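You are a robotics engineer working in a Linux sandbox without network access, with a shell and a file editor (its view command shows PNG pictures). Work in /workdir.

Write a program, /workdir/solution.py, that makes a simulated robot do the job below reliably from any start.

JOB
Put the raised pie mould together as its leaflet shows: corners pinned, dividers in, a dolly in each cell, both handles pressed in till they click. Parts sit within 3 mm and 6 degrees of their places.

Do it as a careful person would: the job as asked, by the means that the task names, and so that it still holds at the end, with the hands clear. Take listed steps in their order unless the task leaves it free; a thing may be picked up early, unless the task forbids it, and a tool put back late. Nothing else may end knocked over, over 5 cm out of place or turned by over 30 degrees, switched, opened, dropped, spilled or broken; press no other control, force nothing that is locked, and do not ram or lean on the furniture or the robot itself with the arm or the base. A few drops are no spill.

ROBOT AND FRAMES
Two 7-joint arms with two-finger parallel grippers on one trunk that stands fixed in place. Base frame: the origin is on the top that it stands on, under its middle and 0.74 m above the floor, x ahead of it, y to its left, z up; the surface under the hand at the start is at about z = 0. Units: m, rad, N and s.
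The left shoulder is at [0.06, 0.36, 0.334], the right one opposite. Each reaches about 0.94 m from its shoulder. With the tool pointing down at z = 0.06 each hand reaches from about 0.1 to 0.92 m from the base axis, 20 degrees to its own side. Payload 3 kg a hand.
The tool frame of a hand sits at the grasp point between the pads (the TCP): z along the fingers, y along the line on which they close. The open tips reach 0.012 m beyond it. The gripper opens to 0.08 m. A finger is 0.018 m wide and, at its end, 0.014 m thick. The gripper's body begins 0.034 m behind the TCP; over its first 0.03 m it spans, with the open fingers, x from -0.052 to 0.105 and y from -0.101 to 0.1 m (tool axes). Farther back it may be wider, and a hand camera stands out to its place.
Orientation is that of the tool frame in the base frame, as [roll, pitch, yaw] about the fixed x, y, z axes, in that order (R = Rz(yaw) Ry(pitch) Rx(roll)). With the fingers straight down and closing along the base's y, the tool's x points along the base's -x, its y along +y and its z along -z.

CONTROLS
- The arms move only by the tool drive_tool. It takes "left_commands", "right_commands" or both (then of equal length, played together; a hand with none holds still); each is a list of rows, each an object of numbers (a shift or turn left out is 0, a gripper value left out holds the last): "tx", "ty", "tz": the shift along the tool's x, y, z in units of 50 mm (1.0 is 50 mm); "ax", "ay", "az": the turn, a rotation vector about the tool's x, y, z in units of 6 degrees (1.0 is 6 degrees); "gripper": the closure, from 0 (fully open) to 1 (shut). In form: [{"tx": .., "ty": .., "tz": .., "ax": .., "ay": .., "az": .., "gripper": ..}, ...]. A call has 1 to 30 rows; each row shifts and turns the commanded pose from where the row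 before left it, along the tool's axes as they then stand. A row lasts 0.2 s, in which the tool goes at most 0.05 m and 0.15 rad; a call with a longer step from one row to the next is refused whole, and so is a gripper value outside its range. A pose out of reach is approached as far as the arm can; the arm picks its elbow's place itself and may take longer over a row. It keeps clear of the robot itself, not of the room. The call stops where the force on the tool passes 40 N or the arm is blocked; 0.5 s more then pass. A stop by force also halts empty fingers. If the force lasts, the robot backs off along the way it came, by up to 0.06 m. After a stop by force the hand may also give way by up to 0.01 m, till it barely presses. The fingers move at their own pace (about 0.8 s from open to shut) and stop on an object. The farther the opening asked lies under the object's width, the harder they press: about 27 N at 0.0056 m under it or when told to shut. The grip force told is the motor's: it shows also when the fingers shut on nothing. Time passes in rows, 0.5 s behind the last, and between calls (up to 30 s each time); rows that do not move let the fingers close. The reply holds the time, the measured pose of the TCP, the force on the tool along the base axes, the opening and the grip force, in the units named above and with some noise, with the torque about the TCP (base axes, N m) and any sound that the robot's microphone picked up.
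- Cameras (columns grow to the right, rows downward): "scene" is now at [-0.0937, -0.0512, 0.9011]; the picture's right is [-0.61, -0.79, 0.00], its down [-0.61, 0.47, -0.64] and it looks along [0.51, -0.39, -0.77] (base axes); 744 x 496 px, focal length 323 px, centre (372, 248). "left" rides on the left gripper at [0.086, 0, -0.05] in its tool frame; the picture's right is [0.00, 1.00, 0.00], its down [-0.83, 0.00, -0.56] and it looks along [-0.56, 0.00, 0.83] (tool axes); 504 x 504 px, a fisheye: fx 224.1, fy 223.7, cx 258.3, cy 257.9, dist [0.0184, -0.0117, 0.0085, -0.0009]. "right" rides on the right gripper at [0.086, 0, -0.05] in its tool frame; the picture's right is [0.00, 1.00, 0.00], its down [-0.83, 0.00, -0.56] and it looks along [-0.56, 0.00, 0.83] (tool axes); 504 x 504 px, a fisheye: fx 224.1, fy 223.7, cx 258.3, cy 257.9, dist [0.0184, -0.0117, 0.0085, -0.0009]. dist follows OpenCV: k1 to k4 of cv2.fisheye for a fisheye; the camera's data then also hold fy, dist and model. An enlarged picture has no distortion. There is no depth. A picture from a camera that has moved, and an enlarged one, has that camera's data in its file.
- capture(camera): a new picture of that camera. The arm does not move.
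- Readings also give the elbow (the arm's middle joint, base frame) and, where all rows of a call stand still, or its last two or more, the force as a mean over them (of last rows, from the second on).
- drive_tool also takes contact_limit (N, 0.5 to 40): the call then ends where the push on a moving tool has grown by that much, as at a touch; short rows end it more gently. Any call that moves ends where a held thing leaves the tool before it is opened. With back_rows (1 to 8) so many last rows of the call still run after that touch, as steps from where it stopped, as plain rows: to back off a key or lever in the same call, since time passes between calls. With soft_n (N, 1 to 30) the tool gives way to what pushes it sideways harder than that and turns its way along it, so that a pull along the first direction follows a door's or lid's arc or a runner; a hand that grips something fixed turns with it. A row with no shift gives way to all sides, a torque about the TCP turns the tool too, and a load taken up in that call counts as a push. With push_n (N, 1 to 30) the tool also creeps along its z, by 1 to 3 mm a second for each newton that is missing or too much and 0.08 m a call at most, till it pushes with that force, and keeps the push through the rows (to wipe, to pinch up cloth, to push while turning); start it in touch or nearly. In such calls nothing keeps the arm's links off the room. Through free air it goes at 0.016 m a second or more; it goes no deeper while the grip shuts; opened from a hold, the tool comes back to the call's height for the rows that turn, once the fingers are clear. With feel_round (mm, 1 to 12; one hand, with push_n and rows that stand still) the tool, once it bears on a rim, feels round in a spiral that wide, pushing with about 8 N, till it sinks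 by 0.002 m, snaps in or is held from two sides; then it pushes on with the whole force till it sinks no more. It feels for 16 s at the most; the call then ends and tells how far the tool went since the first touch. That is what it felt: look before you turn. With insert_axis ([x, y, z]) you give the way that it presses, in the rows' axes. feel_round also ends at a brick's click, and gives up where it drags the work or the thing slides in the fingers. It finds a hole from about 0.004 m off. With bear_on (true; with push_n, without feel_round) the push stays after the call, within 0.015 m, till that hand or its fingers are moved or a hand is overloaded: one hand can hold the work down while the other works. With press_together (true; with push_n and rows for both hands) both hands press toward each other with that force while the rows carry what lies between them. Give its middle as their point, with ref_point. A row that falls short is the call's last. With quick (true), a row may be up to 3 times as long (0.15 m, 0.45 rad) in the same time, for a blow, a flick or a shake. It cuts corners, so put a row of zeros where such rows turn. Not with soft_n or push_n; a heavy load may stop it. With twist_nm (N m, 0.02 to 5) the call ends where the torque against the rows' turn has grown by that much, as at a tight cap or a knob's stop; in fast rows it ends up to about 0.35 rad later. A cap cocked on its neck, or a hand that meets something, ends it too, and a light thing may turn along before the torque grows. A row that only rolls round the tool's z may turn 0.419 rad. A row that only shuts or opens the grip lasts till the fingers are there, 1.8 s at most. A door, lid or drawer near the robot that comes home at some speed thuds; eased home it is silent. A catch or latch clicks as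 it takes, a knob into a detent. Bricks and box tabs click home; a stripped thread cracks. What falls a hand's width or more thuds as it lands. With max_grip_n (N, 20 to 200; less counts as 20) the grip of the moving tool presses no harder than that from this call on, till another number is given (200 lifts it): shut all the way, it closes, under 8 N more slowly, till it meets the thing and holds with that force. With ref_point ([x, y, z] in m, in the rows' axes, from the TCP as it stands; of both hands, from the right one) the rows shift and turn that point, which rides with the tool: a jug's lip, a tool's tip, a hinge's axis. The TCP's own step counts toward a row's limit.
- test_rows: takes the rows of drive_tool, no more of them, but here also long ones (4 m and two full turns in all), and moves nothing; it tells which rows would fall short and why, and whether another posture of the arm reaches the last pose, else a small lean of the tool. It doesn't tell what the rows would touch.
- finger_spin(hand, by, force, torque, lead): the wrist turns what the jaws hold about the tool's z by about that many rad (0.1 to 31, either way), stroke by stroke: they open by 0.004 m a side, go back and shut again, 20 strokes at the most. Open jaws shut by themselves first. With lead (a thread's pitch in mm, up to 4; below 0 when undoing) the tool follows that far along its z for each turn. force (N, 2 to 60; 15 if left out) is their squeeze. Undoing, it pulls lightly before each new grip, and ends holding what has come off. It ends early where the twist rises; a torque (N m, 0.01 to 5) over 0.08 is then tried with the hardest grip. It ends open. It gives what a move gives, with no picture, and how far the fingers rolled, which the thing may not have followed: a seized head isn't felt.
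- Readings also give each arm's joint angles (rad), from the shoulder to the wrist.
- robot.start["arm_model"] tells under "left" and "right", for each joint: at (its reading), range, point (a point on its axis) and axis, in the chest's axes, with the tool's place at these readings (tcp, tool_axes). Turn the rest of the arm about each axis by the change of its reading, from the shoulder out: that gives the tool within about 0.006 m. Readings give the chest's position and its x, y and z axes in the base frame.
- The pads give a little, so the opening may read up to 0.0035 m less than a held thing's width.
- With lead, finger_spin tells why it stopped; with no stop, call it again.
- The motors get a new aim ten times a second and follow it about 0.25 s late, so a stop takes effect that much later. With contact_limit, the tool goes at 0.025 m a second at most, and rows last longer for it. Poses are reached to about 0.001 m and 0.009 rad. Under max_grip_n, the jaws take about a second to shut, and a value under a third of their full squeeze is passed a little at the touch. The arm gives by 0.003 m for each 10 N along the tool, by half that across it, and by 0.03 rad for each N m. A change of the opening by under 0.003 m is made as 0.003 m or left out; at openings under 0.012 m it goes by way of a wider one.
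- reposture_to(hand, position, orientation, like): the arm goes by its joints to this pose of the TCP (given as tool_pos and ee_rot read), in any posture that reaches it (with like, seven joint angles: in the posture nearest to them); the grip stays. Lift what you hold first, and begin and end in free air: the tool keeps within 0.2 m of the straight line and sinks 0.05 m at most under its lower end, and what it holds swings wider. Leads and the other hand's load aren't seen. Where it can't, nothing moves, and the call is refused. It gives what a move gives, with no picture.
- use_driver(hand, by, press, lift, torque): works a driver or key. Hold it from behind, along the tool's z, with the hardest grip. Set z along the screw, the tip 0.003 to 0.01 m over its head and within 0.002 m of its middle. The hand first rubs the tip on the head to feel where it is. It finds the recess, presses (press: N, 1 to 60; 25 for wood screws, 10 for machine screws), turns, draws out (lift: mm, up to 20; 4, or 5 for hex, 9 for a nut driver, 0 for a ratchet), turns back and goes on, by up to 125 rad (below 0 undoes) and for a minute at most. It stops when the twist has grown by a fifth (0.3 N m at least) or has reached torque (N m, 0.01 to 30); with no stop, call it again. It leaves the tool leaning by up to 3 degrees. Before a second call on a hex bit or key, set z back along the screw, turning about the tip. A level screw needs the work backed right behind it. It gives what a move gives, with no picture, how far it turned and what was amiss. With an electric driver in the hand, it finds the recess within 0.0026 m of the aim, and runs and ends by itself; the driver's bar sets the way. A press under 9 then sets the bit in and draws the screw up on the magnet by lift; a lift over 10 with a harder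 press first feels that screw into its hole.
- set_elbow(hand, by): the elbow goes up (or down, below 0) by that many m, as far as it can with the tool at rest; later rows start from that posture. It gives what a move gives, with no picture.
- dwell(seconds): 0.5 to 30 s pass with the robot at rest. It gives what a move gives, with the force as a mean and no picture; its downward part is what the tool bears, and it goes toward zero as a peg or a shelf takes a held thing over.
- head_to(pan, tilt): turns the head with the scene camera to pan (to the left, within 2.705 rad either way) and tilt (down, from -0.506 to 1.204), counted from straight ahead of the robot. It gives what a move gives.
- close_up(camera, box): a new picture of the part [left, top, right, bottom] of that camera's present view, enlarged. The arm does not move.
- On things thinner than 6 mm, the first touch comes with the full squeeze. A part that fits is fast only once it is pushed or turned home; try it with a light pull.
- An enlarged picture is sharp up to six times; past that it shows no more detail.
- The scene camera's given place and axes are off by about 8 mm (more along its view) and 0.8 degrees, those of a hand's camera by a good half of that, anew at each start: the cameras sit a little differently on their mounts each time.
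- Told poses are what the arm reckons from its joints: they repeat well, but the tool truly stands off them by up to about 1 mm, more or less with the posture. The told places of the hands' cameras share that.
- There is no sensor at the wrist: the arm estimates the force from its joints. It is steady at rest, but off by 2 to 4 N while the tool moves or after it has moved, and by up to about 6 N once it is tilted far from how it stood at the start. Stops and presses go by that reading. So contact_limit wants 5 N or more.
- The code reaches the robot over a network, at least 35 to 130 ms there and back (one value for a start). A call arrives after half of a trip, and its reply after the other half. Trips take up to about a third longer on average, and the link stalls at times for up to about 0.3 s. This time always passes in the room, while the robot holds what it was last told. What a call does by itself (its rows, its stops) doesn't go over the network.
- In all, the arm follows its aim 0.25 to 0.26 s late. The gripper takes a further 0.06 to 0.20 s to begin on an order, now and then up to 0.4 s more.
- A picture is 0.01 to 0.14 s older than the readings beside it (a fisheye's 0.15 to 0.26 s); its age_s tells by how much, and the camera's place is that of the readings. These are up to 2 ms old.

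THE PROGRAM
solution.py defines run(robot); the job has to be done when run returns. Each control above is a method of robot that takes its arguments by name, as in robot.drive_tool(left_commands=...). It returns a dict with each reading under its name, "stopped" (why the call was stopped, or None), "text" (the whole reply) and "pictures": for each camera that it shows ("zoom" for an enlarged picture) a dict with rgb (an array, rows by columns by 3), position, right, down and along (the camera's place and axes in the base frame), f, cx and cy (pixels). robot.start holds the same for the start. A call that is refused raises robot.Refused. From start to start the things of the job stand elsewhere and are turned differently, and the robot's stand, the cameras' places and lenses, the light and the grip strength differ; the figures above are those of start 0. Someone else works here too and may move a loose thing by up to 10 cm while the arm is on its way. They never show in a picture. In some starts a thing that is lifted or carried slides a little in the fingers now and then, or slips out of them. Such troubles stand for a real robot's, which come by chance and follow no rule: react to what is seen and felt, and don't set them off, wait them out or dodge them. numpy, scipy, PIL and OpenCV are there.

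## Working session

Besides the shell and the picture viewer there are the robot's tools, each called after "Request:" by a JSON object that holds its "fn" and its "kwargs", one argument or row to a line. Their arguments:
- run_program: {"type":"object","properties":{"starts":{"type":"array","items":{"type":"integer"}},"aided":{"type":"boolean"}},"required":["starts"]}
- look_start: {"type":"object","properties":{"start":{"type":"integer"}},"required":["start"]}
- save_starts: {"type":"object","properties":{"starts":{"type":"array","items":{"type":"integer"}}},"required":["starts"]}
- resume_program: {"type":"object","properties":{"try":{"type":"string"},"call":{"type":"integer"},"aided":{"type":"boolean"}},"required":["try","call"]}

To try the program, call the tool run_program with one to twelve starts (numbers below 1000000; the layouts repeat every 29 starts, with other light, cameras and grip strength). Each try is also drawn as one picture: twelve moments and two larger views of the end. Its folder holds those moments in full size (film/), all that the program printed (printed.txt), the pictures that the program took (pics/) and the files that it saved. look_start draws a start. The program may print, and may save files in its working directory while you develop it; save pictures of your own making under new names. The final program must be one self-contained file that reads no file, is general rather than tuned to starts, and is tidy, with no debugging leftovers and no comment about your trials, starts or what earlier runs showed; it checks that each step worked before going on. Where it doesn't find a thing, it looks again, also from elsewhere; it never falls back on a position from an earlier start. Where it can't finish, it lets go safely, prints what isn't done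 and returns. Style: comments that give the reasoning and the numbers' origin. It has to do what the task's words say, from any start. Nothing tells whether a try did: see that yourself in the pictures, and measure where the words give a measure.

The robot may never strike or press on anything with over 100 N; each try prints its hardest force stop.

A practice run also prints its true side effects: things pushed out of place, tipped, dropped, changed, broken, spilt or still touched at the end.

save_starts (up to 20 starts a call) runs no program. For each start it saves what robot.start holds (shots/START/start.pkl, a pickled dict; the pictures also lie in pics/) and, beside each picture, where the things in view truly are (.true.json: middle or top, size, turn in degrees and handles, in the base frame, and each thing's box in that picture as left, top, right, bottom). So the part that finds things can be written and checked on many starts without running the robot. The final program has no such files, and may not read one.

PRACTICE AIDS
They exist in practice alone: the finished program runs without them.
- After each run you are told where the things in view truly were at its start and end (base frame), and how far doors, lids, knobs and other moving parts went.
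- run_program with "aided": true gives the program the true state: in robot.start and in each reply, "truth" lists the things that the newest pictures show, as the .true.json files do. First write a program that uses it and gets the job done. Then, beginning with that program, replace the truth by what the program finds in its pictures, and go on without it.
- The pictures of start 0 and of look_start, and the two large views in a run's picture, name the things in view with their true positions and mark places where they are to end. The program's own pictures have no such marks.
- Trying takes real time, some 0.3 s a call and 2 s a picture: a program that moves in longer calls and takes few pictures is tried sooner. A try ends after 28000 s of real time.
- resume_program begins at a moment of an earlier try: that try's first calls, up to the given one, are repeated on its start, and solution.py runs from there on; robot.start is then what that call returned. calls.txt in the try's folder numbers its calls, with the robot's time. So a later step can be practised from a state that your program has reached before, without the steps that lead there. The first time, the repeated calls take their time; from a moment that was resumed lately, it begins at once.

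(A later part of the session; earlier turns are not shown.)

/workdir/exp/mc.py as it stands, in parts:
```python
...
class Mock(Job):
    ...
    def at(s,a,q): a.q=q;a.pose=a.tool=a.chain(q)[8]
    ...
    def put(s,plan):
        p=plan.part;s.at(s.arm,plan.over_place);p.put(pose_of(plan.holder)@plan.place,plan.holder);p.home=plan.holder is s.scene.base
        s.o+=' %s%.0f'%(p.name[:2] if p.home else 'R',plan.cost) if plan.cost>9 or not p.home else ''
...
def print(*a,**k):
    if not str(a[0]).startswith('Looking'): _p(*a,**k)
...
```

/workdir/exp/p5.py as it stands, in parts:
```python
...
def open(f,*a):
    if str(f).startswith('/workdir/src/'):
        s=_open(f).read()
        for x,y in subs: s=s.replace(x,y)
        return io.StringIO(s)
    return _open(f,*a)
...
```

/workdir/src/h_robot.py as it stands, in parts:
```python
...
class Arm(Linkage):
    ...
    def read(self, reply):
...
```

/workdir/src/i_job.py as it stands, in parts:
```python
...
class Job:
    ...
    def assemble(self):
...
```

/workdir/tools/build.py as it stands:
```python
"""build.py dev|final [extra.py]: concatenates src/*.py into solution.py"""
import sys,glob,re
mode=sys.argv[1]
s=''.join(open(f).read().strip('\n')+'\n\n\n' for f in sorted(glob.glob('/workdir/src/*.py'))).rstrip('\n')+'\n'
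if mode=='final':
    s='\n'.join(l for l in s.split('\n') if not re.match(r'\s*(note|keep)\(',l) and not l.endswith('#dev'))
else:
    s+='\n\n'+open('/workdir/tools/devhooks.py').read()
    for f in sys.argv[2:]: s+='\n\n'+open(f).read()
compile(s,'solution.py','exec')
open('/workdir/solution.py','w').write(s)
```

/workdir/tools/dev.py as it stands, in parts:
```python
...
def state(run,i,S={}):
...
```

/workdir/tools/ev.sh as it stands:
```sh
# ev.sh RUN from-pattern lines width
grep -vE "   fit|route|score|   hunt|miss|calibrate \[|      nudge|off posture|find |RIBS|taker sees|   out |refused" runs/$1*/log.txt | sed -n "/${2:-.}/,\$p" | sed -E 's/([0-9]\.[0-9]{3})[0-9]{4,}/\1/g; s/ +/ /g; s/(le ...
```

Request:
{"fn": "resume_program", "kwargs": {
  "try": "050_start192",
  "call": 636
}}

```text
start 192: the program ran to its end; ended at 1669 s after 144 calls; force stops 9, the hardest at 60 N; side effects: none; picture: runs/057_start192/film.png
truly, at the start (base frame, m): mould base middle [0.353, -0.497, 0.007], turned -179.0 degrees; long mould wall middle [0.259, -0.142, 0.044], turned -121.0 degrees; short mould wall middle [0.236, -0.063, 0.044], turned -121.0 degrees; copper divider middle [0.184, -0.032, 0.048], turned -121.0 degrees; long mould wall middle [0.31, -0.172, 0.044], turned -121.0 degrees; short mould wall middle [0.179, -0.159, 0.044], turned -121.0 degrees; copper divider middle [0.127, -0.129, 0.048], turned -121.0 degrees; corner pin middle [0.433, -0.656, 0.048], turned -101.0 degrees; corner pin middle [0.424, -0.699, 0.048], turned -101.0 degrees; corner pin middle [0.479, -0.664, 0.048], turned -101.0 degrees; corner pin middle [0.47, -0.707, 0.048], turned -101.0 degrees; pie dolly middle [0.14, -0.486, 0.045], turned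 12.0 degrees; pie dolly middle [0.312, -0.333, 0.045], turned 36.0 degrees; pie dolly middle [0.118, -0.67, 0.045], turned 11.0 degrees; mould handle middle [0.393, -0.629, 0.043], turned -11.0 degrees; mould handle middle [0.378, -0.709, 0.043], turned -11.0 degrees
truly, at the end (base frame, m): mould base middle [0.419, -0.607, 0.007], turned -159.0 degrees; long mould wall middle [0.431, -0.637, 0.04], turned -159.0 degrees; short mould wall middle [0.503, -0.574, 0.04], turned 110.0 degrees; copper divider middle [0.447, -0.596, 0.053], turned 111.0 degrees; long mould wall middle [0.409, -0.577, 0.048], turned 21.0 degrees; short mould wall middle [0.335, -0.639, 0.04], turned 110.0 degrees; copper divider middle [0.393, -0.617, 0.053], turned 110.0 degrees; corner pin middle [0.514, -0.604, 0.049], turned -8.0 degrees; corner pin middle [0.347, -0.668, 0.049], turned 161.0 degrees; corner pin middle [0.493, -0.545, 0.057], turned -17.0 degrees; corner pin middle [0.325, -0.609, 0.057], turned -137.0 degrees; pie dolly middle [0.169, -0.543, 0.023], turned 28.0 degrees; pie dolly middle [0.477, -0.588, 0.059], turned 22.0 degrees; pie dolly middle [0.364, -0.627, 0.059], turned 20.0 degrees; mould handle middle [0.531, -0.564, 0.025], turned 21.0 degrees; mould handle middle [0.307, -0.65, 0.026], turned 22.0 degrees
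Looking again, because the base is not to be seen.
Looking again, because the base is not to be seen.
Looking again, because the base is not to be seen.
Looking again, because the base is not to be seen.
Looking again, because the base is not to be seen.
Looking again, because the base is not to be seen.
Looking again, because the base is not to be seen.
Looking again, because the base is not to be seen.
Not finished, because the base is not to be seen. Not in place: 1 x handle.
```

```bash
cd /workdir; sh tools/ev.sh 057_start192 CASE 40 200
```

```text
[0] CASE 050_start192:159 1316.5 1317.6
[12] TROUBLE the base is not to be seen
[19] TROUBLE the base is not to be seen
[26] TROUBLE the base is not to be seen
[33] TROUBLE the base is not to be seen
[40] TROUBLE the base is not to be seen
[47] TROUBLE the base is not to be seen
[54] TROUBLE the base is not to be seen
[61] TROUBLE the base is not to be seen
[68] GAVE UP the base is not to be seen
[68] cpu 193.316
```

```bash
cd /workdir; grep -c STOP runs/057_start192/log.txt; cat > exp/z7.py <<'E'
import sys
a=sys.argv[1];sys.argv=sys.argv[:1]
exec(open('/workdir/exp/mc.py').read())
r,i=a.split(':')
sc,arm,S=state(r,int(i))
j=Mock(sc)
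j.at(j.arm,arm.q)
for t in sc.things:
    if t.holder is arm: t.put(t.pose,j.arm); t.width=float(S[int(i)]['gap'])
t0=time.time()
try: j.assemble()
except Trouble as e: print('FAIL',e)
print(j.o,time.time()-t0)
E
OMP_NUM_THREADS=1 python exp/z7.py 050_start192:159; OMP_NUM_THREADS=1 python exp/z7.py 050_start192:152; cat /tmp/mc0.txt
```

```text
0
 R0 tow 63.63346314430237
 4.574147939682007
0  48s
1  ha9 77s
2  R3 62s
3  ha14 36s
4  R8 50s
5  R7 71s
6  R3 58s
7  tow tow 90s
8  tow tow tow R2 134s
9  tow sh9 tow R2 ha10 118s
10  tow 56s
11  tow R3 ha9 93s
12  tow tow R5 R4 120s
13  sh11 tow R5 tow ha11 85s
14  ha9 36s
15  tow R7 78s
16  R6 68s
17  tow R2 119s
18  tow R1 95s
19  tow tow 90s
```

```bash
cd /workdir; python tools/build.py dev; cp -r src bak/src_058
```

```text
(no output)
```

Request:
{"fn": "run_program", "kwargs": {
  "starts": [194,195,196,197,198,199,200,201,202,203,204,205]
}}

```text
start 194: the program ran to its end; ended at 780 s after 431 calls; force stops 0; side effects: none; picture: runs/058_start194/film.png
truly, at the start (base frame, m): mould base middle [0.226, -0.31, 0.007], turned 93.0 degrees; long mould wall middle [0.413, -0.025, 0.044], turned -100.0 degrees; short mould wall middle [0.364, 0.041, 0.044], turned -100.0 degrees; copper divider middle [0.305, 0.051, 0.048], turned -100.0 degrees; long mould wall middle [0.472, -0.036, 0.044], turned -100.0 degrees; short mould wall middle [0.344, -0.07, 0.044], turned -100.0 degrees; copper divider middle [0.285, -0.059, 0.048], turned -100.0 degrees; corner pin middle [0.422, -0.555, 0.048], turned -103.0 degrees; corner pin middle [0.411, -0.597, 0.048], turned -103.0 degrees; corner pin middle [0.467, -0.565, 0.048], turned -103.0 degrees; corner pin middle [0.456,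 -0.607, 0.048], turned -103.0 degrees; pie dolly middle [0.382, -0.439, 0.045], turned -119.0 degrees; pie dolly middle [0.243, -0.528, 0.045], turned -130.0 degrees; pie dolly middle [0.391, -0.304, 0.045], turned -122.0 degrees; mould handle middle [0.383, -0.526, 0.043], turned -13.0 degrees; mould handle middle [0.364, -0.606, 0.043], turned -13.0 degrees
truly, at the end (base frame, m): mould base middle [0.298, -0.276, 0.007], turned 93.0 degrees; long mould wall middle [0.33, -0.275, 0.04], turned -87.0 degrees; short mould wall middle [0.293, -0.187, 0.04], turned -177.0 degrees; copper divider middle [0.296, -0.247, 0.053], turned -177.0 degrees; long mould wall middle [0.266, -0.278, 0.04], turned 93.0 degrees; short mould wall middle [0.302, -0.366, 0.04], turned -178.0 degrees; copper divider middle [0.299, -0.305, 0.053], turned -177.0 degrees; corner pin middle [0.325, -0.185, 0.049], turned -132.0 degrees; corner pin middle [0.261, -0.188, 0.049], turned -156.0 degrees; corner pin middle [0.334, -0.365, 0.049], turned -130.0 degrees; corner pin middle [0.271, -0.368, 0.049], turned -156.0 degrees; pie dolly middle [0.299, -0.276, 0.059], turned -87.0 degrees; pie dolly middle [0.3, -0.336, 0.059], turned -177.0 degrees; pie dolly middle [0.294, -0.217, 0.059], turned -87.0 degrees; mould handle middle [0.292, -0.157, 0.025], turned 93.0 degrees; mould handle middle [0.304, -0.396, 0.025], turned -87.0 degrees
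The mould is together: every part is in its place and both handles have clicked.

start 195: the program ran to its end; ended at 820 s after 462 calls; force stops 0; side effects: none; picture: runs/058_start195/film.png
truly, at the start (base frame, m): mould base middle [0.293, -0.367, 0.007], turned 18.0 degrees; long mould wall middle [0.346, -0.106, 0.044], turned -83.0 degrees; short mould wall middle [0.279, -0.058, 0.044], turned -83.0 degrees; copper divider middle [0.22, -0.066, 0.048], turned -83.0 degrees; long mould wall middle [0.406, -0.098, 0.044], turned -83.0 degrees; short mould wall middle [0.294, -0.169, 0.044], turned -83.0 degrees; copper divider middle [0.235, -0.177, 0.048], turned -83.0 degrees; corner pin middle [0.399, -0.588, 0.048], turned -89.0 degrees; corner pin middle [0.399, -0.631, 0.048], turned -89.0 degrees; corner pin middle [0.445, -0.586, 0.048], turned -89.0 degrees; corner pin middle [0.445, -0.63, 0.048], turned -89.0 degrees; pie dolly middle [0.385, -0.729, 0.045], turned 81.0 degrees; pie dolly middle [0.088, -0.624, 0.045], turned -14.0 degrees; pie dolly middle [0.253, -0.581, 0.045], turned -88.0 degrees; mould handle middle [0.354, -0.569, 0.043], turned 1.0 degrees; mould handle middle [0.356, -0.651, 0.043], turned 1.0 degrees
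truly, at the end (base frame, m): mould base middle [0.376, -0.371, 0.007], turned 25.0 degrees; long mould wall middle [0.363, -0.342, 0.04], turned 25.0 degrees; short mould wall middle [0.458, -0.334, 0.04], turned 115.0 degrees; copper divider middle [0.403, -0.359, 0.053], turned 115.0 degrees; long mould wall middle [0.389, -0.4, 0.04], turned -155.0 degrees; short mould wall middle [0.295, -0.409, 0.04], turned 115.0 degrees; copper divider middle [0.35, -0.384, 0.053], turned 115.0 degrees; corner pin middle [0.444, -0.305, 0.049], turned -22.0 degrees; corner pin middle [0.281, -0.381, 0.049], turned -87.0 degrees; corner pin middle [0.471, -0.363, 0.049], turned -31.0 degrees; corner pin middle [0.308, -0.438, 0.049], turned -87.0 degrees; pie dolly middle [0.323, -0.395, 0.059], turned 25.0 degrees; pie dolly middle [0.377, -0.371, 0.059], turned 115.0 degrees; pie dolly middle [0.43, -0.346, 0.059], turned 25.0 degrees; mould handle middle [0.267, -0.422, 0.025], turned 25.0 degrees; mould handle middle [0.485, -0.321, 0.025], turned 25.0 degrees
The mould is together: every part is in its place and both handles have clicked.

start 196: the program ran to its end; ended at 789 s after 445 calls; force stops 0; side effects: none; picture: runs/058_start196/film.png
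truly, at the start (base frame, m): mould base middle [0.363, -0.169, 0.007], turned -75.0 degrees; long mould wall middle [0.397, 0.105, 0.044], turned -90.0 degrees; short mould wall middle [0.337, 0.161, 0.044], turned -90.0 degrees; copper divider middle [0.277, 0.16, 0.048], turned -90.0 degrees; long mould wall middle [0.457, 0.105, 0.044], turned -90.0 degrees; short mould wall middle [0.338, 0.049, 0.044], turned -90.0 degrees; copper divider middle [0.278, 0.048, 0.048], turned -90.0 degrees; corner pin middle [0.422, -0.459, 0.048], turned -99.0 degrees; corner pin middle [0.414, -0.502, 0.048], turned -99.0 degrees; corner pin middle [0.468, -0.466, 0.048], turned -99.0 degrees; corner pin middle [0.46, -0.509, 0.048], turned -99.0 degrees; pie dolly middle [0.205, -0.196, 0.045], turned -113.0 degrees; pie dolly middle [0.211, -0.287, 0.045], turned -121.0 degrees; pie dolly middle [0.184, -0.493, 0.045], turned 52.0 degrees; mould handle middle [0.381, -0.433, 0.043], turned -9.0 degrees; mould handle middle [0.367, -0.514, 0.043], turned -9.0 degrees
truly, at the end (base frame, m): mould base middle [0.363, -0.169, 0.007], turned -75.0 degrees; long mould wall middle [0.332, -0.178, 0.04], turned 105.0 degrees; short mould wall middle [0.34, -0.082, 0.04], turned -164.0 degrees; copper divider middle [0.355, -0.141, 0.053], turned -164.0 degrees; long mould wall middle [0.394, -0.161, 0.04], turned -75.0 degrees; short mould wall middle [0.388, -0.256, 0.04], turned -164.0 degrees; copper divider middle [0.37, -0.198, 0.053], turned -165.0 degrees; corner pin middle [0.37, -0.074, 0.049], turned -31.0 degrees; corner pin middle [0.309, -0.091, 0.049], turned -75.0 degrees; corner pin middle [0.419, -0.248, 0.049], turned -53.0 degrees; corner pin middle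 [0.357, -0.265, 0.049], turned -98.0 degrees; pie dolly middle [0.349, -0.113, 0.059], turned -75.0 degrees; pie dolly middle [0.363, -0.168, 0.059], turned -165.0 degrees; pie dolly middle [0.38, -0.226, 0.059], turned 105.0 degrees; mould handle middle [0.332, -0.053, 0.025], turned 105.0 degrees; mould handle middle [0.395, -0.285, 0.025], turned -75.0 degrees
Looking again, because the dolly is not where it was.
The mould is together: every part is in its place and both handles have clicked.

start 197: the program ran to its end; ended at 748 s after 353 calls; force stops 0; side effects: none; picture: runs/058_start197/film.png
truly, at the start (base frame, m): mould base middle [0.354, -0.098, 0.007], turned 7.0 degrees; long mould wall middle [0.323, 0.09, 0.044], turned -88.0 degrees; short mould wall middle [0.26, 0.144, 0.044], turned -88.0 degrees; copper divider middle [0.2, 0.141, 0.048], turned -88.0 degrees; long mould wall middle [0.383, 0.093, 0.044], turned -88.0 degrees; short mould wall middle [0.265, 0.032, 0.044], turned -88.0 degrees; copper divider middle [0.205, 0.029, 0.048], turned -88.0 degrees; corner pin middle [0.344, -0.451, 0.048], turned -81.0 degrees; corner pin middle [0.35, -0.494, 0.048], turned -81.0 degrees; corner pin middle [0.39, -0.443, 0.048], turned -81.0 degrees; corner pin middle [0.395, -0.486, 0.048], turned -81.0 degrees; pie dolly middle [0.152, -0.212, 0.045], turned -2.0 degrees; pie dolly middle [0.296, -0.282, 0.045], turned -178.0 degrees; pie dolly middle [0.144, -0.509, 0.045], turned 146.0 degrees; mould handle middle [0.297, -0.438, 0.043], turned 9.0 degrees; mould handle middle [0.309, -0.519, 0.043], turned 9.0 degrees
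truly, at the end (base frame, m): mould base middle [0.354, -0.099, 0.007], turned 7.0 degrees; long mould wall middle [0.358, -0.131, 0.04], turned -174.0 degrees; short mould wall middle [0.443, -0.088, 0.04], turned -83.0 degrees; copper divider middle [0.383, -0.096, 0.053], turned 97.0 degrees; long mould wall middle [0.35, -0.067, 0.04], turned 7.0 degrees; short mould wall middle [0.264, -0.109, 0.04], turned -83.0 degrees; copper divider middle [0.325, -0.102, 0.053], turned -83.0 degrees; corner pin middle [0.447, -0.12, 0.049], turned -39.0 degrees; corner pin middle [0.269, -0.14, 0.049], turned -104.0 degrees; corner pin middle [0.44, -0.056, 0.049], turned -39.0 degrees; corner pin middle [0.261, -0.077, 0.049], turned -38.0 degrees; pie dolly middle [0.079, -0.194, 0.045], turned -3.0 degrees; pie dolly middle [0.296, -0.282, 0.045], turned -178.0 degrees; mould handle middle [0.296, -0.438, 0.043], turned 9.0 degrees; mould handle middle [0.308, -0.519, 0.043], turned 9.0 degrees
Looking again, because the fingers shut to 0.0 mm on the dolly.
Looking again, because the arm has no free way.
Looking again, because the arm has no free way.
Looking again, because the arm has no free way.
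Looking again, because the arm has no free way.
Looking again, because the arm has no free way.
Looking again, because the arm has no free way.
Looking again, because the arm has no free way.
Not finished, because the arm has no free way. Not in place: 3 x dolly, 2 x handle.

start 198: the program ran to its end; ended at 975 s after 541 calls; force stops 0; side effects: none; picture: runs/058_start198/film.png
truly, at the start (base frame, m): mould base middle [0.238, -0.291, 0.007], turned -93.0 degrees; long mould wall middle [0.246, 0.046, 0.044], turned -106.0 degrees; short mould wall middle [0.204, 0.116, 0.044], turned -106.0 degrees; copper divider middle [0.146, 0.133, 0.048], turned -106.0 degrees; long mould wall middle [0.304, 0.03, 0.044], turned -106.0 degrees; short mould wall middle [0.173, 0.008, 0.044], turned -106.0 degrees; copper divider middle [0.115, 0.025, 0.048], turned -106.0 degrees; corner pin middle [0.383, -0.425, 0.048], turned -84.0 degrees; corner pin middle [0.386, -0.468, 0.048], turned -84.0 degrees; corner pin middle [0.429, -0.419, 0.048], turned -84.0 degrees; corner pin middle [0.433, -0.462, 0.048], turned -84.0 degrees; pie dolly middle [0.405, -0.216, 0.045], turned 173.0 degrees; pie dolly middle [0.064, -0.201, 0.045], turned -65.0 degrees; pie dolly middle [0.179, -0.474, 0.045], turned -174.0 degrees; mould handle middle [0.336, -0.41, 0.043], turned 6.0 degrees; mould handle middle [0.345, -0.492, 0.043], turned 6.0 degrees
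truly, at the end (base frame, m): mould base middle [0.301, -0.223, 0.007], turned -93.0 degrees; long mould wall middle [0.333, -0.225, 0.04], turned -93.0 degrees; short mould wall middle [0.306, -0.133, 0.04], turned -4.0 degrees; copper divider middle [0.302, -0.194, 0.053], turned -3.0 degrees; long mould wall middle [0.269, -0.221, 0.04], turned 87.0 degrees; short mould wall middle [0.297, -0.313, 0.04], turned 177.0 degrees; copper divider middle [0.299, -0.252, 0.053], turned 177.0 degrees; corner pin middle [0.275, -0.131, 0.049], turned -49.0 degrees; corner pin middle [0.265, -0.311, 0.049], turned -93.0 degrees; corner pin middle [0.338, -0.135, 0.049], turned -44.0 degrees; corner pin middle [0.328, -0.315, 0.049], turned -94.0 degrees; pie dolly middle [0.301, -0.223, 0.059], turned -93.0 degrees; pie dolly middle [0.304, -0.164, 0.059], turned -3.0 degrees; pie dolly middle [0.299, -0.282, 0.059], turned 176.0 degrees; mould handle middle [0.308, -0.103, 0.025], turned 87.0 degrees; mould handle middle [0.295, -0.342, 0.025], turned -92.0 degrees
Looking again, because the arm does not take the posture that was planned.
Looking again, because the arm does not take the posture that was planned.
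The mould is together: every part is in its place and both handles have clicked.

start 199: the program ran to its end; ended at 791 s after 437 calls; force stops 0; side effects: none; picture: runs/058_start199/film.png
truly, at the start (base frame, m): mould base middle [0.243, -0.569, 0.007], turned -176.0 degrees; long mould wall middle [0.323, -0.261, 0.044], turned -110.0 degrees; short mould wall middle [0.287, -0.188, 0.044], turned -110.0 degrees; copper divider middle [0.23, -0.167, 0.048], turned -110.0 degrees; long mould wall middle [0.379, -0.282, 0.044], turned -110.0 degrees; short mould wall middle [0.247, -0.293, 0.044], turned -110.0 degrees; copper divider middle [0.191, -0.272, 0.048], turned -110.0 degrees; corner pin middle [0.393, -0.764, 0.048], turned -83.0 degrees; corner pin middle [0.398, -0.807, 0.048], turned -83.0 degrees; corner pin middle [0.439, -0.757, 0.048], turned -83.0 degrees; corner pin middle [0.444, -0.8, 0.048], turned -83.0 degrees; pie dolly middle [0.277, -0.688, 0.045], turned -153.0 degrees; pie dolly middle [0.316, -0.465, 0.045], turned -157.0 degrees; pie dolly middle [0.437, -0.486, 0.045], turned 78.0 degrees; mould handle middle [0.346, -0.75, 0.043], turned 7.0 degrees; mould handle middle [0.357, -0.831, 0.043], turned 7.0 degrees
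truly, at the end (base frame, m): mould base middle [0.244, -0.569, 0.007], turned -176.0 degrees; long mould wall middle [0.246, -0.601, 0.04], turned -176.0 degrees; short mould wall middle [0.334, -0.563, 0.04], turned 93.0 degrees; copper divider middle [0.273, -0.567, 0.053], turned 94.0 degrees; long mould wall middle [0.242, -0.537, 0.04], turned 4.0 degrees; short mould wall middle [0.154, -0.576, 0.04], turned 94.0 degrees; copper divider middle [0.216, -0.571, 0.053], turned 94.0 degrees; corner pin middle [0.332, -0.531, 0.049], turned -135.0 degrees; corner pin middle [0.152, -0.544, 0.049], turned -176.0 degrees; corner pin middle [0.336, -0.595, 0.049], turned -35.0 degrees; corner pin middle [0.156, -0.607, 0.049], turned -176.0 degrees; pie dolly middle [0.184, -0.573, 0.059], turned -176.0 degrees; pie dolly middle [0.302, -0.566, 0.059], turned -175.0 degrees; pie dolly middle [0.243, -0.57, 0.059], turned 4.0 degrees; mould handle middle [0.363, -0.561, 0.025], turned 4.0 degrees; mould handle middle [0.124, -0.578, 0.025], turned 4.0 degrees
Looking again, because the arm does not take the posture that was planned.
The mould is together: every part is in its place and both handles have clicked.

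start 200: the program ran to its end; ended at 786 s after 451 calls; force stops 0; side effects: none; picture: runs/058_start200/film.png
truly, at the start (base frame, m): mould base middle [0.363, -0.192, 0.007], turned -79.0 degrees; long mould wall middle [0.355, 0.105, 0.044], turned -85.0 degrees; short mould wall middle [0.29, 0.156, 0.044], turned -85.0 degrees; copper divider middle [0.23, 0.15, 0.048], turned -85.0 degrees; long mould wall middle [0.415, 0.111, 0.044], turned -85.0 degrees; short mould wall middle [0.301, 0.044, 0.044], turned -85.0 degrees; copper divider middle [0.241, 0.039, 0.048], turned -85.0 degrees; corner pin middle [0.352, -0.429, 0.048], turned -108.0 degrees; corner pin middle [0.338, -0.47, 0.048], turned -108.0 degrees; corner pin middle [0.396, -0.443, 0.048], turned -108.0 degrees; corner pin middle [0.382, -0.484, 0.048], turned -108.0 degrees; pie dolly middle [0.163, -0.24, 0.045], turned -85.0 degrees; pie dolly middle [0.215, -0.103, 0.045], turned -59.0 degrees; pie dolly middle [0.164, -0.507, 0.045], turned 86.0 degrees; mould handle middle [0.316, -0.396, 0.043], turned -18.0 degrees; mould handle middle [0.29, -0.474, 0.043], turned -18.0 degrees
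truly, at the end (base frame, m): mould base middle [0.362, -0.192, 0.007], turned -79.0 degrees; long mould wall middle [0.331, -0.199, 0.04], turned 101.0 degrees; short mould wall middle [0.345, -0.104, 0.04], turned -168.0 degrees; copper divider middle [0.356, -0.164, 0.053], turned 11.0 degrees; long mould wall middle [0.394, -0.186, 0.04], turned -79.0 degrees; short mould wall middle [0.38, -0.281, 0.04], turned -169.0 degrees; copper divider middle [0.367, -0.222, 0.053], turned -169.0 degrees; corner pin middle [0.377, -0.097, 0.049], turned -105.0 degrees; corner pin middle [0.314, -0.11, 0.049], turned -100.0 degrees; corner pin middle [0.411, -0.275, 0.049], turned -34.0 degrees; corner pin middle [0.348, -0.287, 0.049], turned -147.0 degrees; pie dolly middle [0.362, -0.192, 0.059], turned -169.0 degrees; pie dolly middle [0.352, -0.135, 0.059], turned 11.0 degrees; pie dolly middle [0.374, -0.251, 0.059], turned 101.0 degrees; mould handle middle [0.339, -0.074, 0.025], turned 101.0 degrees; mould handle middle [0.385, -0.31, 0.025], turned 101.0 degrees
Looking again, because the pin has slipped out of the fingers.
The mould is together: every part is in its place and both handles have clicked.

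start 201: the program ran to its end; ended at 714 s after 399 calls; force stops 0; side effects: none; picture: runs/058_start201/film.png
truly, at the start (base frame, m): mould base middle [0.336, -0.47, 0.007], turned -172.0 degrees; long mould wall middle [0.366, -0.26, 0.044], turned -93.0 degrees; short mould wall middle [0.309, -0.201, 0.044], turned -93.0 degrees; copper divider middle [0.249, -0.197, 0.048], turned -93.0 degrees; long mould wall middle [0.426, -0.263, 0.044], turned -93.0 degrees; short mould wall middle [0.303, -0.312, 0.044], turned -93.0 degrees; copper divider middle [0.243, -0.309, 0.048], turned -93.0 degrees; corner pin middle [0.33, -0.691, 0.048], turned -95.0 degrees; corner pin middle [0.325, -0.733, 0.048], turned -95.0 degrees; corner pin middle [0.376, -0.694, 0.048], turned -95.0 degrees; corner pin middle [0.371, -0.737, 0.048], turned -95.0 degrees; pie dolly middle [0.36, -0.828, 0.045], turned 180.0 degrees; pie dolly middle [0.186, -0.665, 0.045], turned -50.0 degrees; pie dolly middle [0.095, -0.669, 0.045], turned 18.0 degrees; mould handle middle [0.287, -0.667, 0.043], turned -5.0 degrees; mould handle middle [0.28, -0.748, 0.043], turned -5.0 degrees
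truly, at the end (base frame, m): mould base middle [0.336, -0.469, 0.007], turned -172.0 degrees; long mould wall middle [0.341, -0.501, 0.04], turned -172.0 degrees; short mould wall middle [0.425, -0.456, 0.04], turned 98.0 degrees; copper divider middle [0.366, -0.465, 0.053], turned 98.0 degrees; long mould wall middle [0.332, -0.437, 0.04], turned 8.0 degrees; short mould wall middle [0.247, -0.482, 0.04], turned 98.0 degrees; copper divider middle [0.308, -0.473, 0.053], turned 98.0 degrees; corner pin middle [0.431, -0.487, 0.049], turned -37.0 degrees; corner pin middle [0.252, -0.514, 0.049], turned 33.0 degrees; corner pin middle [0.421, -0.424, 0.049], turned -37.0 degrees; corner pin middle [0.243, -0.45, 0.049], turned -150.0 degrees; pie dolly middle [0.278, -0.478, 0.059], turned 98.0 degrees; pie dolly middle [0.396, -0.46, 0.059], turned 9.0 degrees; pie dolly middle [0.337, -0.469, 0.059], turned 98.0 degrees; mould handle middle [0.455, -0.451, 0.025], turned 8.0 degrees; mould handle middle [0.217, -0.486, 0.025], turned 9.0 degrees
The mould is together: every part is in its place and both handles have clicked.

start 202: the program ran to its end; ended at 856 s after 485 calls; force stops 0; side effects: none; picture: runs/058_start202/film.png
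truly, at the start (base frame, m): mould base middle [0.411, -0.408, 0.007], turned -76.0 degrees; long mould wall middle [0.298, -0.136, 0.044], turned -90.0 degrees; short mould wall middle [0.237, -0.08, 0.044], turned -90.0 degrees; copper divider middle [0.177, -0.081, 0.048], turned -90.0 degrees; long mould wall middle [0.358, -0.136, 0.044], turned -90.0 degrees; short mould wall middle [0.238, -0.192, 0.044], turned -90.0 degrees; copper divider middle [0.178, -0.193, 0.048], turned -90.0 degrees; corner pin middle [0.421, -0.656, 0.048], turned -73.0 degrees; corner pin middle [0.432, -0.697, 0.048], turned -73.0 degrees; corner pin middle [0.465, -0.641, 0.048], turned -73.0 degrees; corner pin middle [0.477, -0.683, 0.048], turned -73.0 degrees; pie dolly middle [0.255, -0.687, 0.045], turned 104.0 degrees; pie dolly middle [0.119, -0.562, 0.045], turned 40.0 degrees; pie dolly middle [0.249, -0.363, 0.045], turned 105.0 degrees; mould handle middle [0.372, -0.65, 0.043], turned 17.0 degrees; mould handle middle [0.396, -0.728, 0.043], turned 17.0 degrees
truly, at the end (base frame, m): mould base middle [0.409, -0.409, 0.007], turned -76.0 degrees; long mould wall middle [0.44, -0.401, 0.04], turned -76.0 degrees; short mould wall middle [0.431, -0.496, 0.04], turned -167.0 degrees; copper divider middle [0.416, -0.437, 0.053], turned -167.0 degrees; long mould wall middle [0.378, -0.417, 0.04], turned 104.0 degrees; short mould wall middle [0.388, -0.321, 0.04], turned -167.0 degrees; copper divider middle [0.402, -0.381, 0.053], turned -166.0 degrees; corner pin middle [0.4, -0.504, 0.049], turned -31.0 degrees; corner pin middle [0.357, -0.329, 0.049], turned -97.0 degrees; corner pin middle [0.462, -0.489, 0.049], turned -28.0 degrees; corner pin middle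 [0.419, -0.314, 0.049], turned -91.0 degrees; pie dolly middle [0.395, -0.351, 0.059], turned 14.0 degrees; pie dolly middle [0.409, -0.409, 0.059], turned -165.0 degrees; pie dolly middle [0.422, -0.466, 0.059], turned 13.0 degrees; mould handle middle [0.438, -0.525, 0.025], turned 104.0 degrees; mould handle middle [0.381, -0.292, 0.025], turned 103.0 degrees
Looking again, because the short wall has slipped out of the fingers.
Looking again, because the long wall has slipped out of the fingers.
Looking again, because the dolly is not where it was.
The mould is together: every part is in its place and both handles have clicked.

start 203: the program ran to its end; ended at 873 s after 498 calls; force stops 1, the hardest at 40 N; side effects: none; picture: runs/058_start203/film.png
truly, at the start (base frame, m): mould base middle [0.377, -0.489, 0.007], turned -89.0 degrees; long mould wall middle [0.344, -0.222, 0.044], turned -85.0 degrees; short mould wall middle [0.279, -0.172, 0.044], turned -85.0 degrees; copper divider middle [0.22, -0.177, 0.048], turned -85.0 degrees; long mould wall middle [0.404, -0.216, 0.044], turned -85.0 degrees; short mould wall middle [0.29, -0.283, 0.044], turned -85.0 degrees; copper divider middle [0.23, -0.289, 0.048], turned -85.0 degrees; corner pin middle [0.414, -0.726, 0.048], turned -127.0 degrees; corner pin middle [0.388, -0.76, 0.048], turned -127.0 degrees; corner pin middle [0.452, -0.753, 0.048], turned -127.0 degrees; corner pin middle [0.425, -0.787, 0.048], turned -127.0 degrees; pie dolly middle [0.102, -0.633, 0.045], turned 110.0 degrees; pie dolly middle [0.202, -0.64, 0.045], turned -52.0 degrees; pie dolly middle [0.152, -0.485, 0.045], turned -137.0 degrees; mould handle middle [0.39, -0.683, 0.043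], turned -37.0 degrees; mould handle middle [0.341, -0.749, 0.043], turned -37.0 degrees
truly, at the end (base frame, m): mould base middle [0.377, -0.489, 0.007], turned -89.0 degrees; long mould wall middle [0.345, -0.49, 0.04], turned 91.0 degrees; short mould wall middle [0.379, -0.579, 0.04], turned -178.0 degrees; copper divider middle [0.378, -0.518, 0.053], turned -179.0 degrees; long mould wall middle [0.409, -0.488, 0.04], turned -89.0 degrees; short mould wall middle [0.375, -0.399, 0.04], turned 2.0 degrees; copper divider middle [0.376, -0.46, 0.053], turned -178.0 degrees; corner pin middle [0.411, -0.578, 0.049], turned -134.0 degrees; corner pin middle [0.406, -0.398, 0.049], turned -104.0 degrees; corner pin middle [0.346, -0.58, 0.049], turned -151.0 degrees; corner pin middle [0.343, -0.399, 0.049], turned -157.0 degrees; pie dolly middle [0.378, -0.489, 0.059], turned -88.0 degrees; pie dolly middle [0.376, -0.43, 0.059], turned -89.0 degrees; pie dolly middle [0.378, -0.549, 0.059], turned -178.0 degrees; mould handle middle [0.379, -0.609, 0.025], turned -89.0 degrees; mould handle middle [0.374, -0.369, 0.025], turned -89.0 degrees
Looking again, because the dolly has slipped out of the fingers.
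The mould is together: every part is in its place and both handles have clicked.

start 204: the program ran to its end; ended at 806 s after 466 calls; force stops 0; side effects: none; picture: runs/058_start204/film.png
truly, at the start (base frame, m): mould base middle [0.355, -0.305, 0.007], turned -56.0 degrees; long mould wall middle [0.308, -0.034, 0.044], turned -84.0 degrees; short mould wall middle [0.242, 0.015, 0.044], turned -84.0 degrees; copper divider middle [0.182, 0.009, 0.048], turned -84.0 degrees; long mould wall middle [0.367, -0.028, 0.044], turned -84.0 degrees; short mould wall middle [0.254, -0.096, 0.044], turned -84.0 degrees; copper divider middle [0.194, -0.103, 0.048], turned -84.0 degrees; corner pin middle [0.413, -0.517, 0.048], turned -97.0 degrees; corner pin middle [0.406, -0.56, 0.048], turned -97.0 degrees; corner pin middle [0.459, -0.522, 0.048], turned -97.0 degrees; corner pin middle [0.452, -0.565, 0.048], turned -97.0 degrees; pie dolly middle [0.162, -0.477, 0.045], turned -51.0 degrees; pie dolly middle [0.183, -0.216, 0.045], turned -91.0 degrees; pie dolly middle [0.28, -0.498, 0.045], turned -155.0 degrees; mould handle middle [0.37, -0.492, 0.043], turned -7.0 degrees; mould handle middle [0.36, -0.573, 0.043], turned -7.0 degrees
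truly, at the end (base frame, m): mould base middle [0.355, -0.305, 0.007], turned -56.0 degrees; long mould wall middle [0.328, -0.323, 0.04], turned 124.0 degrees; short mould wall middle [0.406, -0.379, 0.04], turned -146.0 degrees; copper divider middle [0.371, -0.329, 0.053], turned 34.0 degrees; long mould wall middle [0.382, -0.287, 0.04], turned -56.0 degrees; short mould wall middle [0.305, -0.23, 0.04], turned -146.0 degrees; copper divider middle [0.339, -0.281, 0.053], turned -146.0 degrees; corner pin middle [0.432, -0.362, 0.049], turned -103.0 degrees; corner pin middle [0.331, -0.213, 0.049], turned -56.0 degrees; corner pin middle [0.379, -0.398, 0.049], turned -58.0 degrees; corner pin middle [0.278, -0.248, 0.049], turned -78.0 degrees; pie dolly middle [0.356, -0.306, 0.059], turned -60.0 degrees; pie dolly middle [0.388, -0.354, 0.059], turned 124.0 degrees; pie dolly middle [0.322, -0.255, 0.059], turned -56.0 degrees; mould handle middle [0.422, -0.404, 0.025], turned -56.0 degrees; mould handle middle [0.288, -0.205, 0.025], turned 124.0 degrees
Looking again, because the arm was stopped on its way.
The mould is together: every part is in its place and both handles have clicked.

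start 205: the program ran to its end; ended at 1188 s after 689 calls; force stops 0; side effects: none; picture: runs/058_start205/film.png
truly, at the start (base frame, m): mould base middle [0.153, -0.625, 0.007], turned -166.0 degrees; long mould wall middle [0.383, -0.135, 0.044], turned -85.0 degrees; short mould wall middle [0.319, -0.084, 0.044], turned -85.0 degrees; copper divider middle [0.259, -0.089, 0.048], turned -85.0 degrees; long mould wall middle [0.443, -0.13, 0.044], turned -85.0 degrees; short mould wall middle [0.328, -0.196, 0.044], turned -85.0 degrees; copper divider middle [0.268, -0.201, 0.048], turned -85.0 degrees; corner pin middle [0.385, -0.641, 0.048], turned -97.0 degrees; corner pin middle [0.379, -0.683, 0.048], turned -97.0 degrees; corner pin middle [0.432, -0.645, 0.048], turned -97.0 degrees; corner pin middle [0.425, -0.689, 0.048], turned -97.0 degrees; pie dolly middle [0.549, -0.694, 0.045], turned -147.0 degrees; pie dolly middle [0.262, -0.419, 0.045], turned -122.0 degrees; pie dolly middle [0.352, -0.449, 0.045], turned 111.0 degrees; mould handle middle [0.343, -0.616, 0.043], turned -7.0 degrees; mould handle middle [0.333, -0.697, 0.043], turned -7.0 degrees
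truly, at the end (base frame, m): mould base middle [0.153, -0.626, 0.007], turned -165.0 degrees; long mould wall middle [0.145, -0.594, 0.04], turned 15.0 degrees; short mould wall middle [0.24, -0.603, 0.04], turned 105.0 degrees; copper divider middle [0.181, -0.619, 0.053], turned 105.0 degrees; long mould wall middle [0.161, -0.657, 0.04], turned -165.0 degrees; short mould wall middle [0.066, -0.648, 0.04], turned 105.0 degrees; copper divider middle [0.126, -0.633, 0.053], turned 105.0 degrees; corner pin middle [0.249, -0.634, 0.049], turned -120.0 degrees; corner pin middle [0.232, -0.572, 0.049], turned -165.0 degrees; corner pin middle [0.075, -0.679, 0.049], turned -147.0 degrees; corner pin middle [0.058, -0.617, 0.049], turned 172.0 degrees; pie dolly middle [0.154, -0.625, 0.059], turned 104.0 degrees; pie dolly middle [0.212, -0.61, 0.059], turned -75.0 degrees; pie dolly middle [0.098, -0.641, 0.059], turned 105.0 degrees; mould handle middle [0.269, -0.595, 0.025], turned 15.0 degrees; mould handle middle [0.037, -0.656, 0.025], turned 15.0 degrees
Looking again, because the arm does not take the posture that was planned.
Looking again, because the handle did not click.
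Looking again, because the handle did not click.
Looking again, because the handle did not click.
Looking again, because the handle did not click.
Looking again, because the handle did not click.
Looking again, because the handle did not click.
Looking again, because the handle did not click.
Looking again, because the handle did not click.
Not finished, because the handle did not click. Not in place: 1 x handle.
```

```bash
cd /workdir; sh tools/ev.sh 058_start197 "MOVE dolly" 24 200; echo; sh tools/ev.sh 058_start205 "MOVE handle" 70 170; grep FAIL /tmp/mc0.txt; wc -l /tmp/mc0.txt
```

```text
[62] MOVE dolly base [0.059 0. ] cost 4.6 lean -0.70 t 432.1
[64] gap 0.0 [ 0. -1.1 2.4]
[64] TROUBLE the fingers shut to 0.0 mm on the dolly
[67] TROUBLE the arm has no free way
[70] TROUBLE the arm has no free way
[76] SEEK dolly [ 0.417 -0.094 0.058] [-0.077 -0.012 0.997] 0.269 18.429
[76] TROUBLE the arm has no free way
[79] TROUBLE the arm has no free way
[82] TROUBLE the arm has no free way
[86] TROUBLE the arm has no free way
[86] TROUBLE the arm has no free way
[86] GAVE UP the arm has no free way
[86] cpu 321.880

[86] MOVE handle base [-0.12 0. ] cost 3.4 lean 0.30 t 668.7
[88] gap 0.048 [ 0.8 -0.6 0.2]
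[91] binds 7.077 [ 1. -0.2 -1.2]
[91] seat [ 0.469 -0.477 0.778] [-0.5 0.2 0.3]
[91] press 0.0409 [-3.1 -1.4 6.4] 0
[91] HEARD heard: snap 708.5
[91] press 0.0399 [-2.7 1.3 10.9] 1
[92] tow 5.916 None None
[92] tow 5.916 None None
[92] MOVE handle None [ 0.41 -0.36] cost 2.2 lean 0.00 t 714.9
[94] gap 0.016 [ 2.4 -0.9 0.2]
[96] seat [ 0.219 -0.07 -0.759] [ 2. -0.1 2.9]
[96] MOVE handle base [0.12 0. ] cost 2.8 lean 0.45 t 767.0
[98] gap 0.048 [0. 0.5 1.3]
[101] seat [ 0.584 -0.05 -2.185] [ 1.3 -1.3 0.7]
[101] press 0.0298 [ 2. -0.2 6.9] 1
[101] press 0.0297 [ 1.8 0.2 13.1] 1
[101] press 0.029 [ 3.1 1.2 19.1] 1
[101] press 0.029 [ 5.5 4.3 27.1] 1
[101] press 0.0289 [ 6.3 5.7 33. ] 1
[101] HEARD heard: snap 810.8
[101] press 0.0592 [-0.3 1.8 10.4] 2
[101] press 0.0592 [ 3.1 1.6 17.6] 2
[101] press 0.0591 [ 4.5 3.3 25. ] 2
[101] press 0.0591 [ 5.6 4.8 32.1] 2
[101] patted -0.000 [ 0.8 -0.9 4.2]
[101] TROUBLE the handle did not click
[106] press 0.0583 [2.1 1.3 7.8] 2
[106] press 0.0582 [ 3.6 2.8 15.1] 2
[106] press 0.0582 [ 4.6 3.9 21.6] 2
[106] press 0.0582 [ 5.9 5.2 27.9] 2
[106] press 0.0581 [ 7.2 6.2 34.8] 2
[106] patted -7.580e-05 [1.8 1.5 6.2]
[106] TROUBLE the handle did not click
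[111] press 0.0585 [2.5 0.3 7.5] 2
[111] press 0.0585 [ 4. 1.9 14.4] 2
[111] press 0.0584 [ 5.3 3.2 21.1] 2
[111] press 0.0584 [ 6.6 4.4 27.5] 2
[111] press 0.0584 [ 7.7 5.3 34.5] 2
[111] patted 0.000 [2.4 0.2 5.8]
[111] TROUBLE the handle did not click
[116] press 0.0584 [3.8 0.4 8.2] 2
[116] press 0.0583 [ 5.3 1.8 14.9] 2
[116] press 0.0583 [ 6.8 3. 21.8] 2
[116] press 0.0583 [ 7.9 4.1 28.4] 2
[116] press 0.0582 [ 9.2 5.4 35.6] 2
[116] patted -0.000 [3.7 0. 5.9]
[116] TROUBLE the handle did not click
[121] press 0.0584 [ 3.4 -0.4 7.7] 2
[121] press 0.0583 [ 4.8 0.8 14.3] 2
[121] press 0.0583 [ 5.8 2.1 21. ] 2
[121] press 0.0583 [ 7.4 3.5 28.3] 2
[121] press 0.0582 [ 8.9 4.8 35.1] 2
[121] patted 0.000 [ 2.9 -1.3 4.7]
[121] TROUBLE the handle did not click
[126] press 0.0584 [3.5 0. 8. ] 2
[126] press 0.0584 [ 5.3 1.3 14.5] 2
[126] press 0.0583 [ 6.1 2.5 21.2] 2
[126] press 0.0583 [ 7.7 3.8 27.7] 2
[126] press 0.0583 [ 8.9 5. 34.5] 2
[126] patted 5.867e-05 [ 3.1 -0.4 4.5]
[126] TROUBLE the handle did not click
[131] press 0.0583 [ 3.5 -0.2 6.6] 2
[131] press 0.0583 [ 4.7 1.1 13.6] 2
[131] press 0.0582 [ 5.9 2.3 20.3] 2
[131] press 0.0582 [ 7.3 3.7 27.1] 2
[131] press 0.0582 [ 8.7 4.5 33.9] 2
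[131] patted 0.000 [ 3.4 -0.7 4.6]
[131] TROUBLE the handle did not click
[136] press 0.0585 [2.8 0.7 8. ] 2
32 /tmp/mc0.txt
```

```bash
cd /workdir; awk '$2>795 && $2<820' runs/058_start205/calls.txt; grep "^\[\(9[7-9]\|10[01]\)\]" runs/058_start205/log.txt | cut -c1-170 | head -24; grep -h -B3 HEARD runs/05[08]*/log.txt | grep -c press;  grep -h "HEARD" runs/0[45]*/log.txt | sed 's/.*heard: //; s/ [0-9.]*$//' | sort | uniq -c
```

```text
443 798.5 s drive_tool
444 798.6 s close_up
445 801.7 s drive_tool
446 803.8 s drive_tool
447 804.7 s drive_tool
448 805.5 s drive_tool
449 806.2 s drive_tool
450 807.0 s drive_tool
451 807.8 s drive_tool
452 808.6 s drive_tool
453 809.4 s drive_tool
454 810.8 s drive_tool
455 812.5 s drive_tool
456 813.9 s drive_tool
457 815.5 s drive_tool
458 816.3 s drive_tool
459 817.1 s drive_tool
460 817.8 s drive_tool
461 818.6 s drive_tool
462 819.4 s drive_tool
[97]    fit handle  [-0.5 -1.1 -1.8 -2.4  0.  -0.8] sup 0.77 0.78 n 180
[98]    fit handle  [-0.  -0.3 -0.3 -1.1 -0.1  0.1] sup 0.49 0.50 n 426
[98]       miss [-0.4  0.1 -0.1] lag [0.  0.6] [ 6. -1. -1.] [0.4 0.5 1.3]
[98]    gap 0.048 [0.  0.5 1.3]
[98] route 4
[99]    fit handle held [ 1.   0.2  0.6  1.3  8.4 -3.8] sup 0.50 0.54 n 209
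[99]    fit handle held [ 1.  -0.2  0.6  0.6  7.5 -1. ] sup 0.50 0.53 n 211
[99]    fit handle held [ 1.3 -0.   0.  -1.6 11.8 -6.1] sup 0.50 0.53 n 209
[100]    fit base  [-2.7 -1.5  0.2 -0.5  8.8  1.3] sup 0.50 0.51 n 2311
[101]    fit handle held [-0.2  0.2  1.3  1.   1.6 -1.7] sup 0.64 0.68 n 97
[101]    fit handle held [-0.3  0.2  1.4  0.6  0.8 -2.1] sup 0.64 0.67 n 97
[101]    fit handle held [-0.4  0.2  1.4 -0.6 21.  -3.6] sup 0.66 0.69 n 98
[101]    fit base alone [ 0.4 -0.1  0.1  0.  -0.2  0.7] sup 0.85 0.89 n 322
[101]       miss [-0.6 -0.   0.4] lag [ 0.8 -0.2] [ 1.  1. -0.] [ 2.6 -0.1  1. ]
[101]    seat [ 0.584 -0.05  -2.185] [ 1.3 -1.3  0.7]
[101]    press 0.0298 [ 2.  -0.2  6.9] 1
[101]    press 0.0297 [ 1.8  0.2 13.1] 1
[101]    press 0.029 [ 3.1  1.2 19.1] 1
[101]    press 0.029 [ 5.5  4.3 27.1] 1
[101]    press 0.0289 [ 6.3  5.7 33. ] 1
[101] HEARD heard: snap 810.8
[101]    press 0.0592 [-0.3  1.8 10.4] 2
[101]    press 0.0592 [ 3.1  1.6 17.6] 2
[101]    press 0.0591 [ 4.5  3.3 25. ] 2
64
    120 snap
     43 thud
```

```bash
cd /workdir; grep "^\[\(6[2-9]\|7[0-6]\)\]" runs/058_start197/log.txt | grep -v "fit dolly\|score" | cut -c1-170 | head -60; awk '$1>=62 && $1<=70' runs/058_start197/moves.txt | cut -d' ' -f1-4,13-26
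```

```text
[62]    fit divider  [ 0.3  0.3 -0.7 13.5 -0.   3.1] sup 0.65 0.67 n 213
[62] MOVE dolly base [0.059 0.   ] cost 4.6 lean -0.70 [ 1.5 -0.6 -0.4  2.9 -0.3  1.5 -3.1] [ 0.8  0.2 -0.3  2.1  0.3  1.5 -2.9] t 432.1
[62] route 0
[64]       miss [ 0.3  0.2 -0.2] lag [0.3 0. ] [ 0.  2. -2.] [ 0.  -1.1  2.4]
[64]    gap 0.0 [ 0.  -1.1  2.4]
[64] TROUBLE the fingers shut to 0.0 mm on the dolly
[64] route 0
[64] route 0
[65] route 0
[66] route 0
[67]    fit leaflet  [-0.6  0.3  0.4  0.2 -0.  -0.2] sup 0.87 0.88 n 206
[67]    fit leaflet  [0.5 1.  0.1 0.3 0.  0.3] sup 0.86 0.88 n 95
[67]    fit base  [ 0.3 -2.1 -1.5 -0.1  0.  -1.5] sup 0.62 0.62 n 952
[67]    fit rack  [ 0.5 -2.4 -0.5  0.1 -0.2 -2.2] sup 0.84 0.85 n 550
[67]    fit tray  [-0.   1.4 -0.1  0.5  0.  -6.7] sup 0.83 0.84 n 158
[67]    fit block  [-0.5 -1.4 -0.  -0.2  0.2  1. ] sup 0.69 0.69 n 273
[67]    hunt dolly [0.56 0.54] [ 0.08  -0.195  0.042]
[67] TROUBLE the arm has no free way
[67] route 0
[67] route 0
[68] route 0
[69] route 0
[70]    fit leaflet  [ 0.4 -0.2  0.3  0.3 -0.  -1.7] sup 0.90 0.91 n 198
[70]    fit leaflet  [-0.1  1.2 -0.   0.3  0.1  2.2] sup 0.86 0.88 n 95
[70]    fit base  [ 0.1 -0.  -1.5 -0.4  0.4 -2.2] sup 0.62 0.62 n 959
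[70]    fit rack  [-0.  -0.1 -0.3 -0.1 -0.1 -0.4] sup 0.82 0.82 n 549
[70]    fit tray  [-0.3  0.1 -0.1  0.6  0.   1.6] sup 0.80 0.82 n 157
[70]    fit block  [ 0.1 -0.2 -0.3 -0.2  0.3 -1.8] sup 0.67 0.68 n 277
[70]    hunt dolly [0.55 0.53 0.46] [ 0.08  -0.195  0.042]
[70] TROUBLE the arm has no free way
[70] route 0
[70] route 0
[71] route 0
[72] route 0
[73]    fit leaflet  [ 0.3  0.3  0.5  0.3 -0.   0.8] sup 0.90 0.91 n 198
[73]    fit leaflet  [-0.2 -1.8 -0.1  0.2  0.  -0.3] sup 0.87 0.89 n 95
[73]    fit base  [ 0.2 -0.6 -0.1 -0.4  0.4 -0.7] sup 0.63 0.63 n 962
[73]    fit rack  [ 0.2 -1.2 -0.4  0.1 -0.3 -0.2] sup 0.89 0.89 n 550
[73]    fit tray  [ 0.3 -1.1  0.   0.3 -0.  -1.2] sup 0.83 0.85 n 158
[73]    fit block  [ 0.3  0.5 -0.2 -0.3  0.3 -2.5] sup 0.68 0.69 n 278
[73] route 0
[74] route 0
[75] route 0
[76]    hunt dolly [0.16 0.16 0.15 0.14] [ 0.419 -0.092  0.052]
[76]    hunt dolly [0.18 0.17 0.16 0.16] [ 0.399 -0.099  0.045]
[76]    hunt dolly [0.18 0.18 0.17 0.17] [ 0.396 -0.1    0.037]
[76] SEEK dolly [ 0.417 -0.094  0.058] [-0.077 -0.012  0.997] 0.26965532449023755 18.429338041709403
[76]    hunt dolly [0.49 0.47] [ 0.081 -0.195  0.043]
[76] TROUBLE the arm has no free way
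[76] route 0
[76] route 0
62 right 437.60 3.90 1.541 -0.56 -0.4 2.917 -0.305 1.471 -3.145 1.522 -0.553 -0.375 2.916 -0.297 1.47 -3.154
64 left 453.80 0.80 0.0 -0.5 0.0 1.85 0.0 1.8 0.0 0.005 -0.503 -0.002 1.854 -0.003 1.798 0.002
64 right 454.60 5.00 -0.186 -0.378 0.039 2.404 -0.031 1.413 -0.142 -0.166 -0.377 0.021 2.402 -0.038 1.415 -0.136
65 right 459.60 1.80 0.296 -0.277 0.104 2.311 0.144 1.387 0.346 0.284 -0.278 0.115 2.313 0.147 1.388 0.344
66 right 461.40 1.90 0.843 0.179 -0.032 1.791 0.226 1.386 0.745 0.852 0.178 -0.042 1.792 0.225 1.382 0.747
67 left 491.10 0.80 0.0 -0.5 0.0 1.85 0.0 1.8 0.0 0.005 -0.503 -0.002 1.854 -0.003 1.798 0.002
67 right 491.90 2.60 -0.186 -0.378 0.039 2.404 -0.031 1.413 -0.142 -0.176 -0.377 0.03 2.403 -0.031 1.415 -0.143
68 right 494.50 1.80 0.296 -0.277 0.104 2.311 0.144 1.387 0.346 0.288 -0.278 0.113 2.311 0.145 1.388 0.344
69 right 496.30 1.90 0.843 0.179 -0.032 1.791 0.226 1.386 0.745 0.85 0.182 -0.042 1.789 0.232 1.388 0.742
70 left 525.00 0.90 0.0 -0.5 0.0 1.85 0.0 1.8 0.0 0.003 -0.503 -0.002 1.854 -0.003 1.798 0.002
70 right 525.90 3.20 -0.186 -0.378 0.039 2.404 -0.031 1.413 -0.142 -0.178 -0.377 0.033 2.402 -0.033 1.41 -0.141
```

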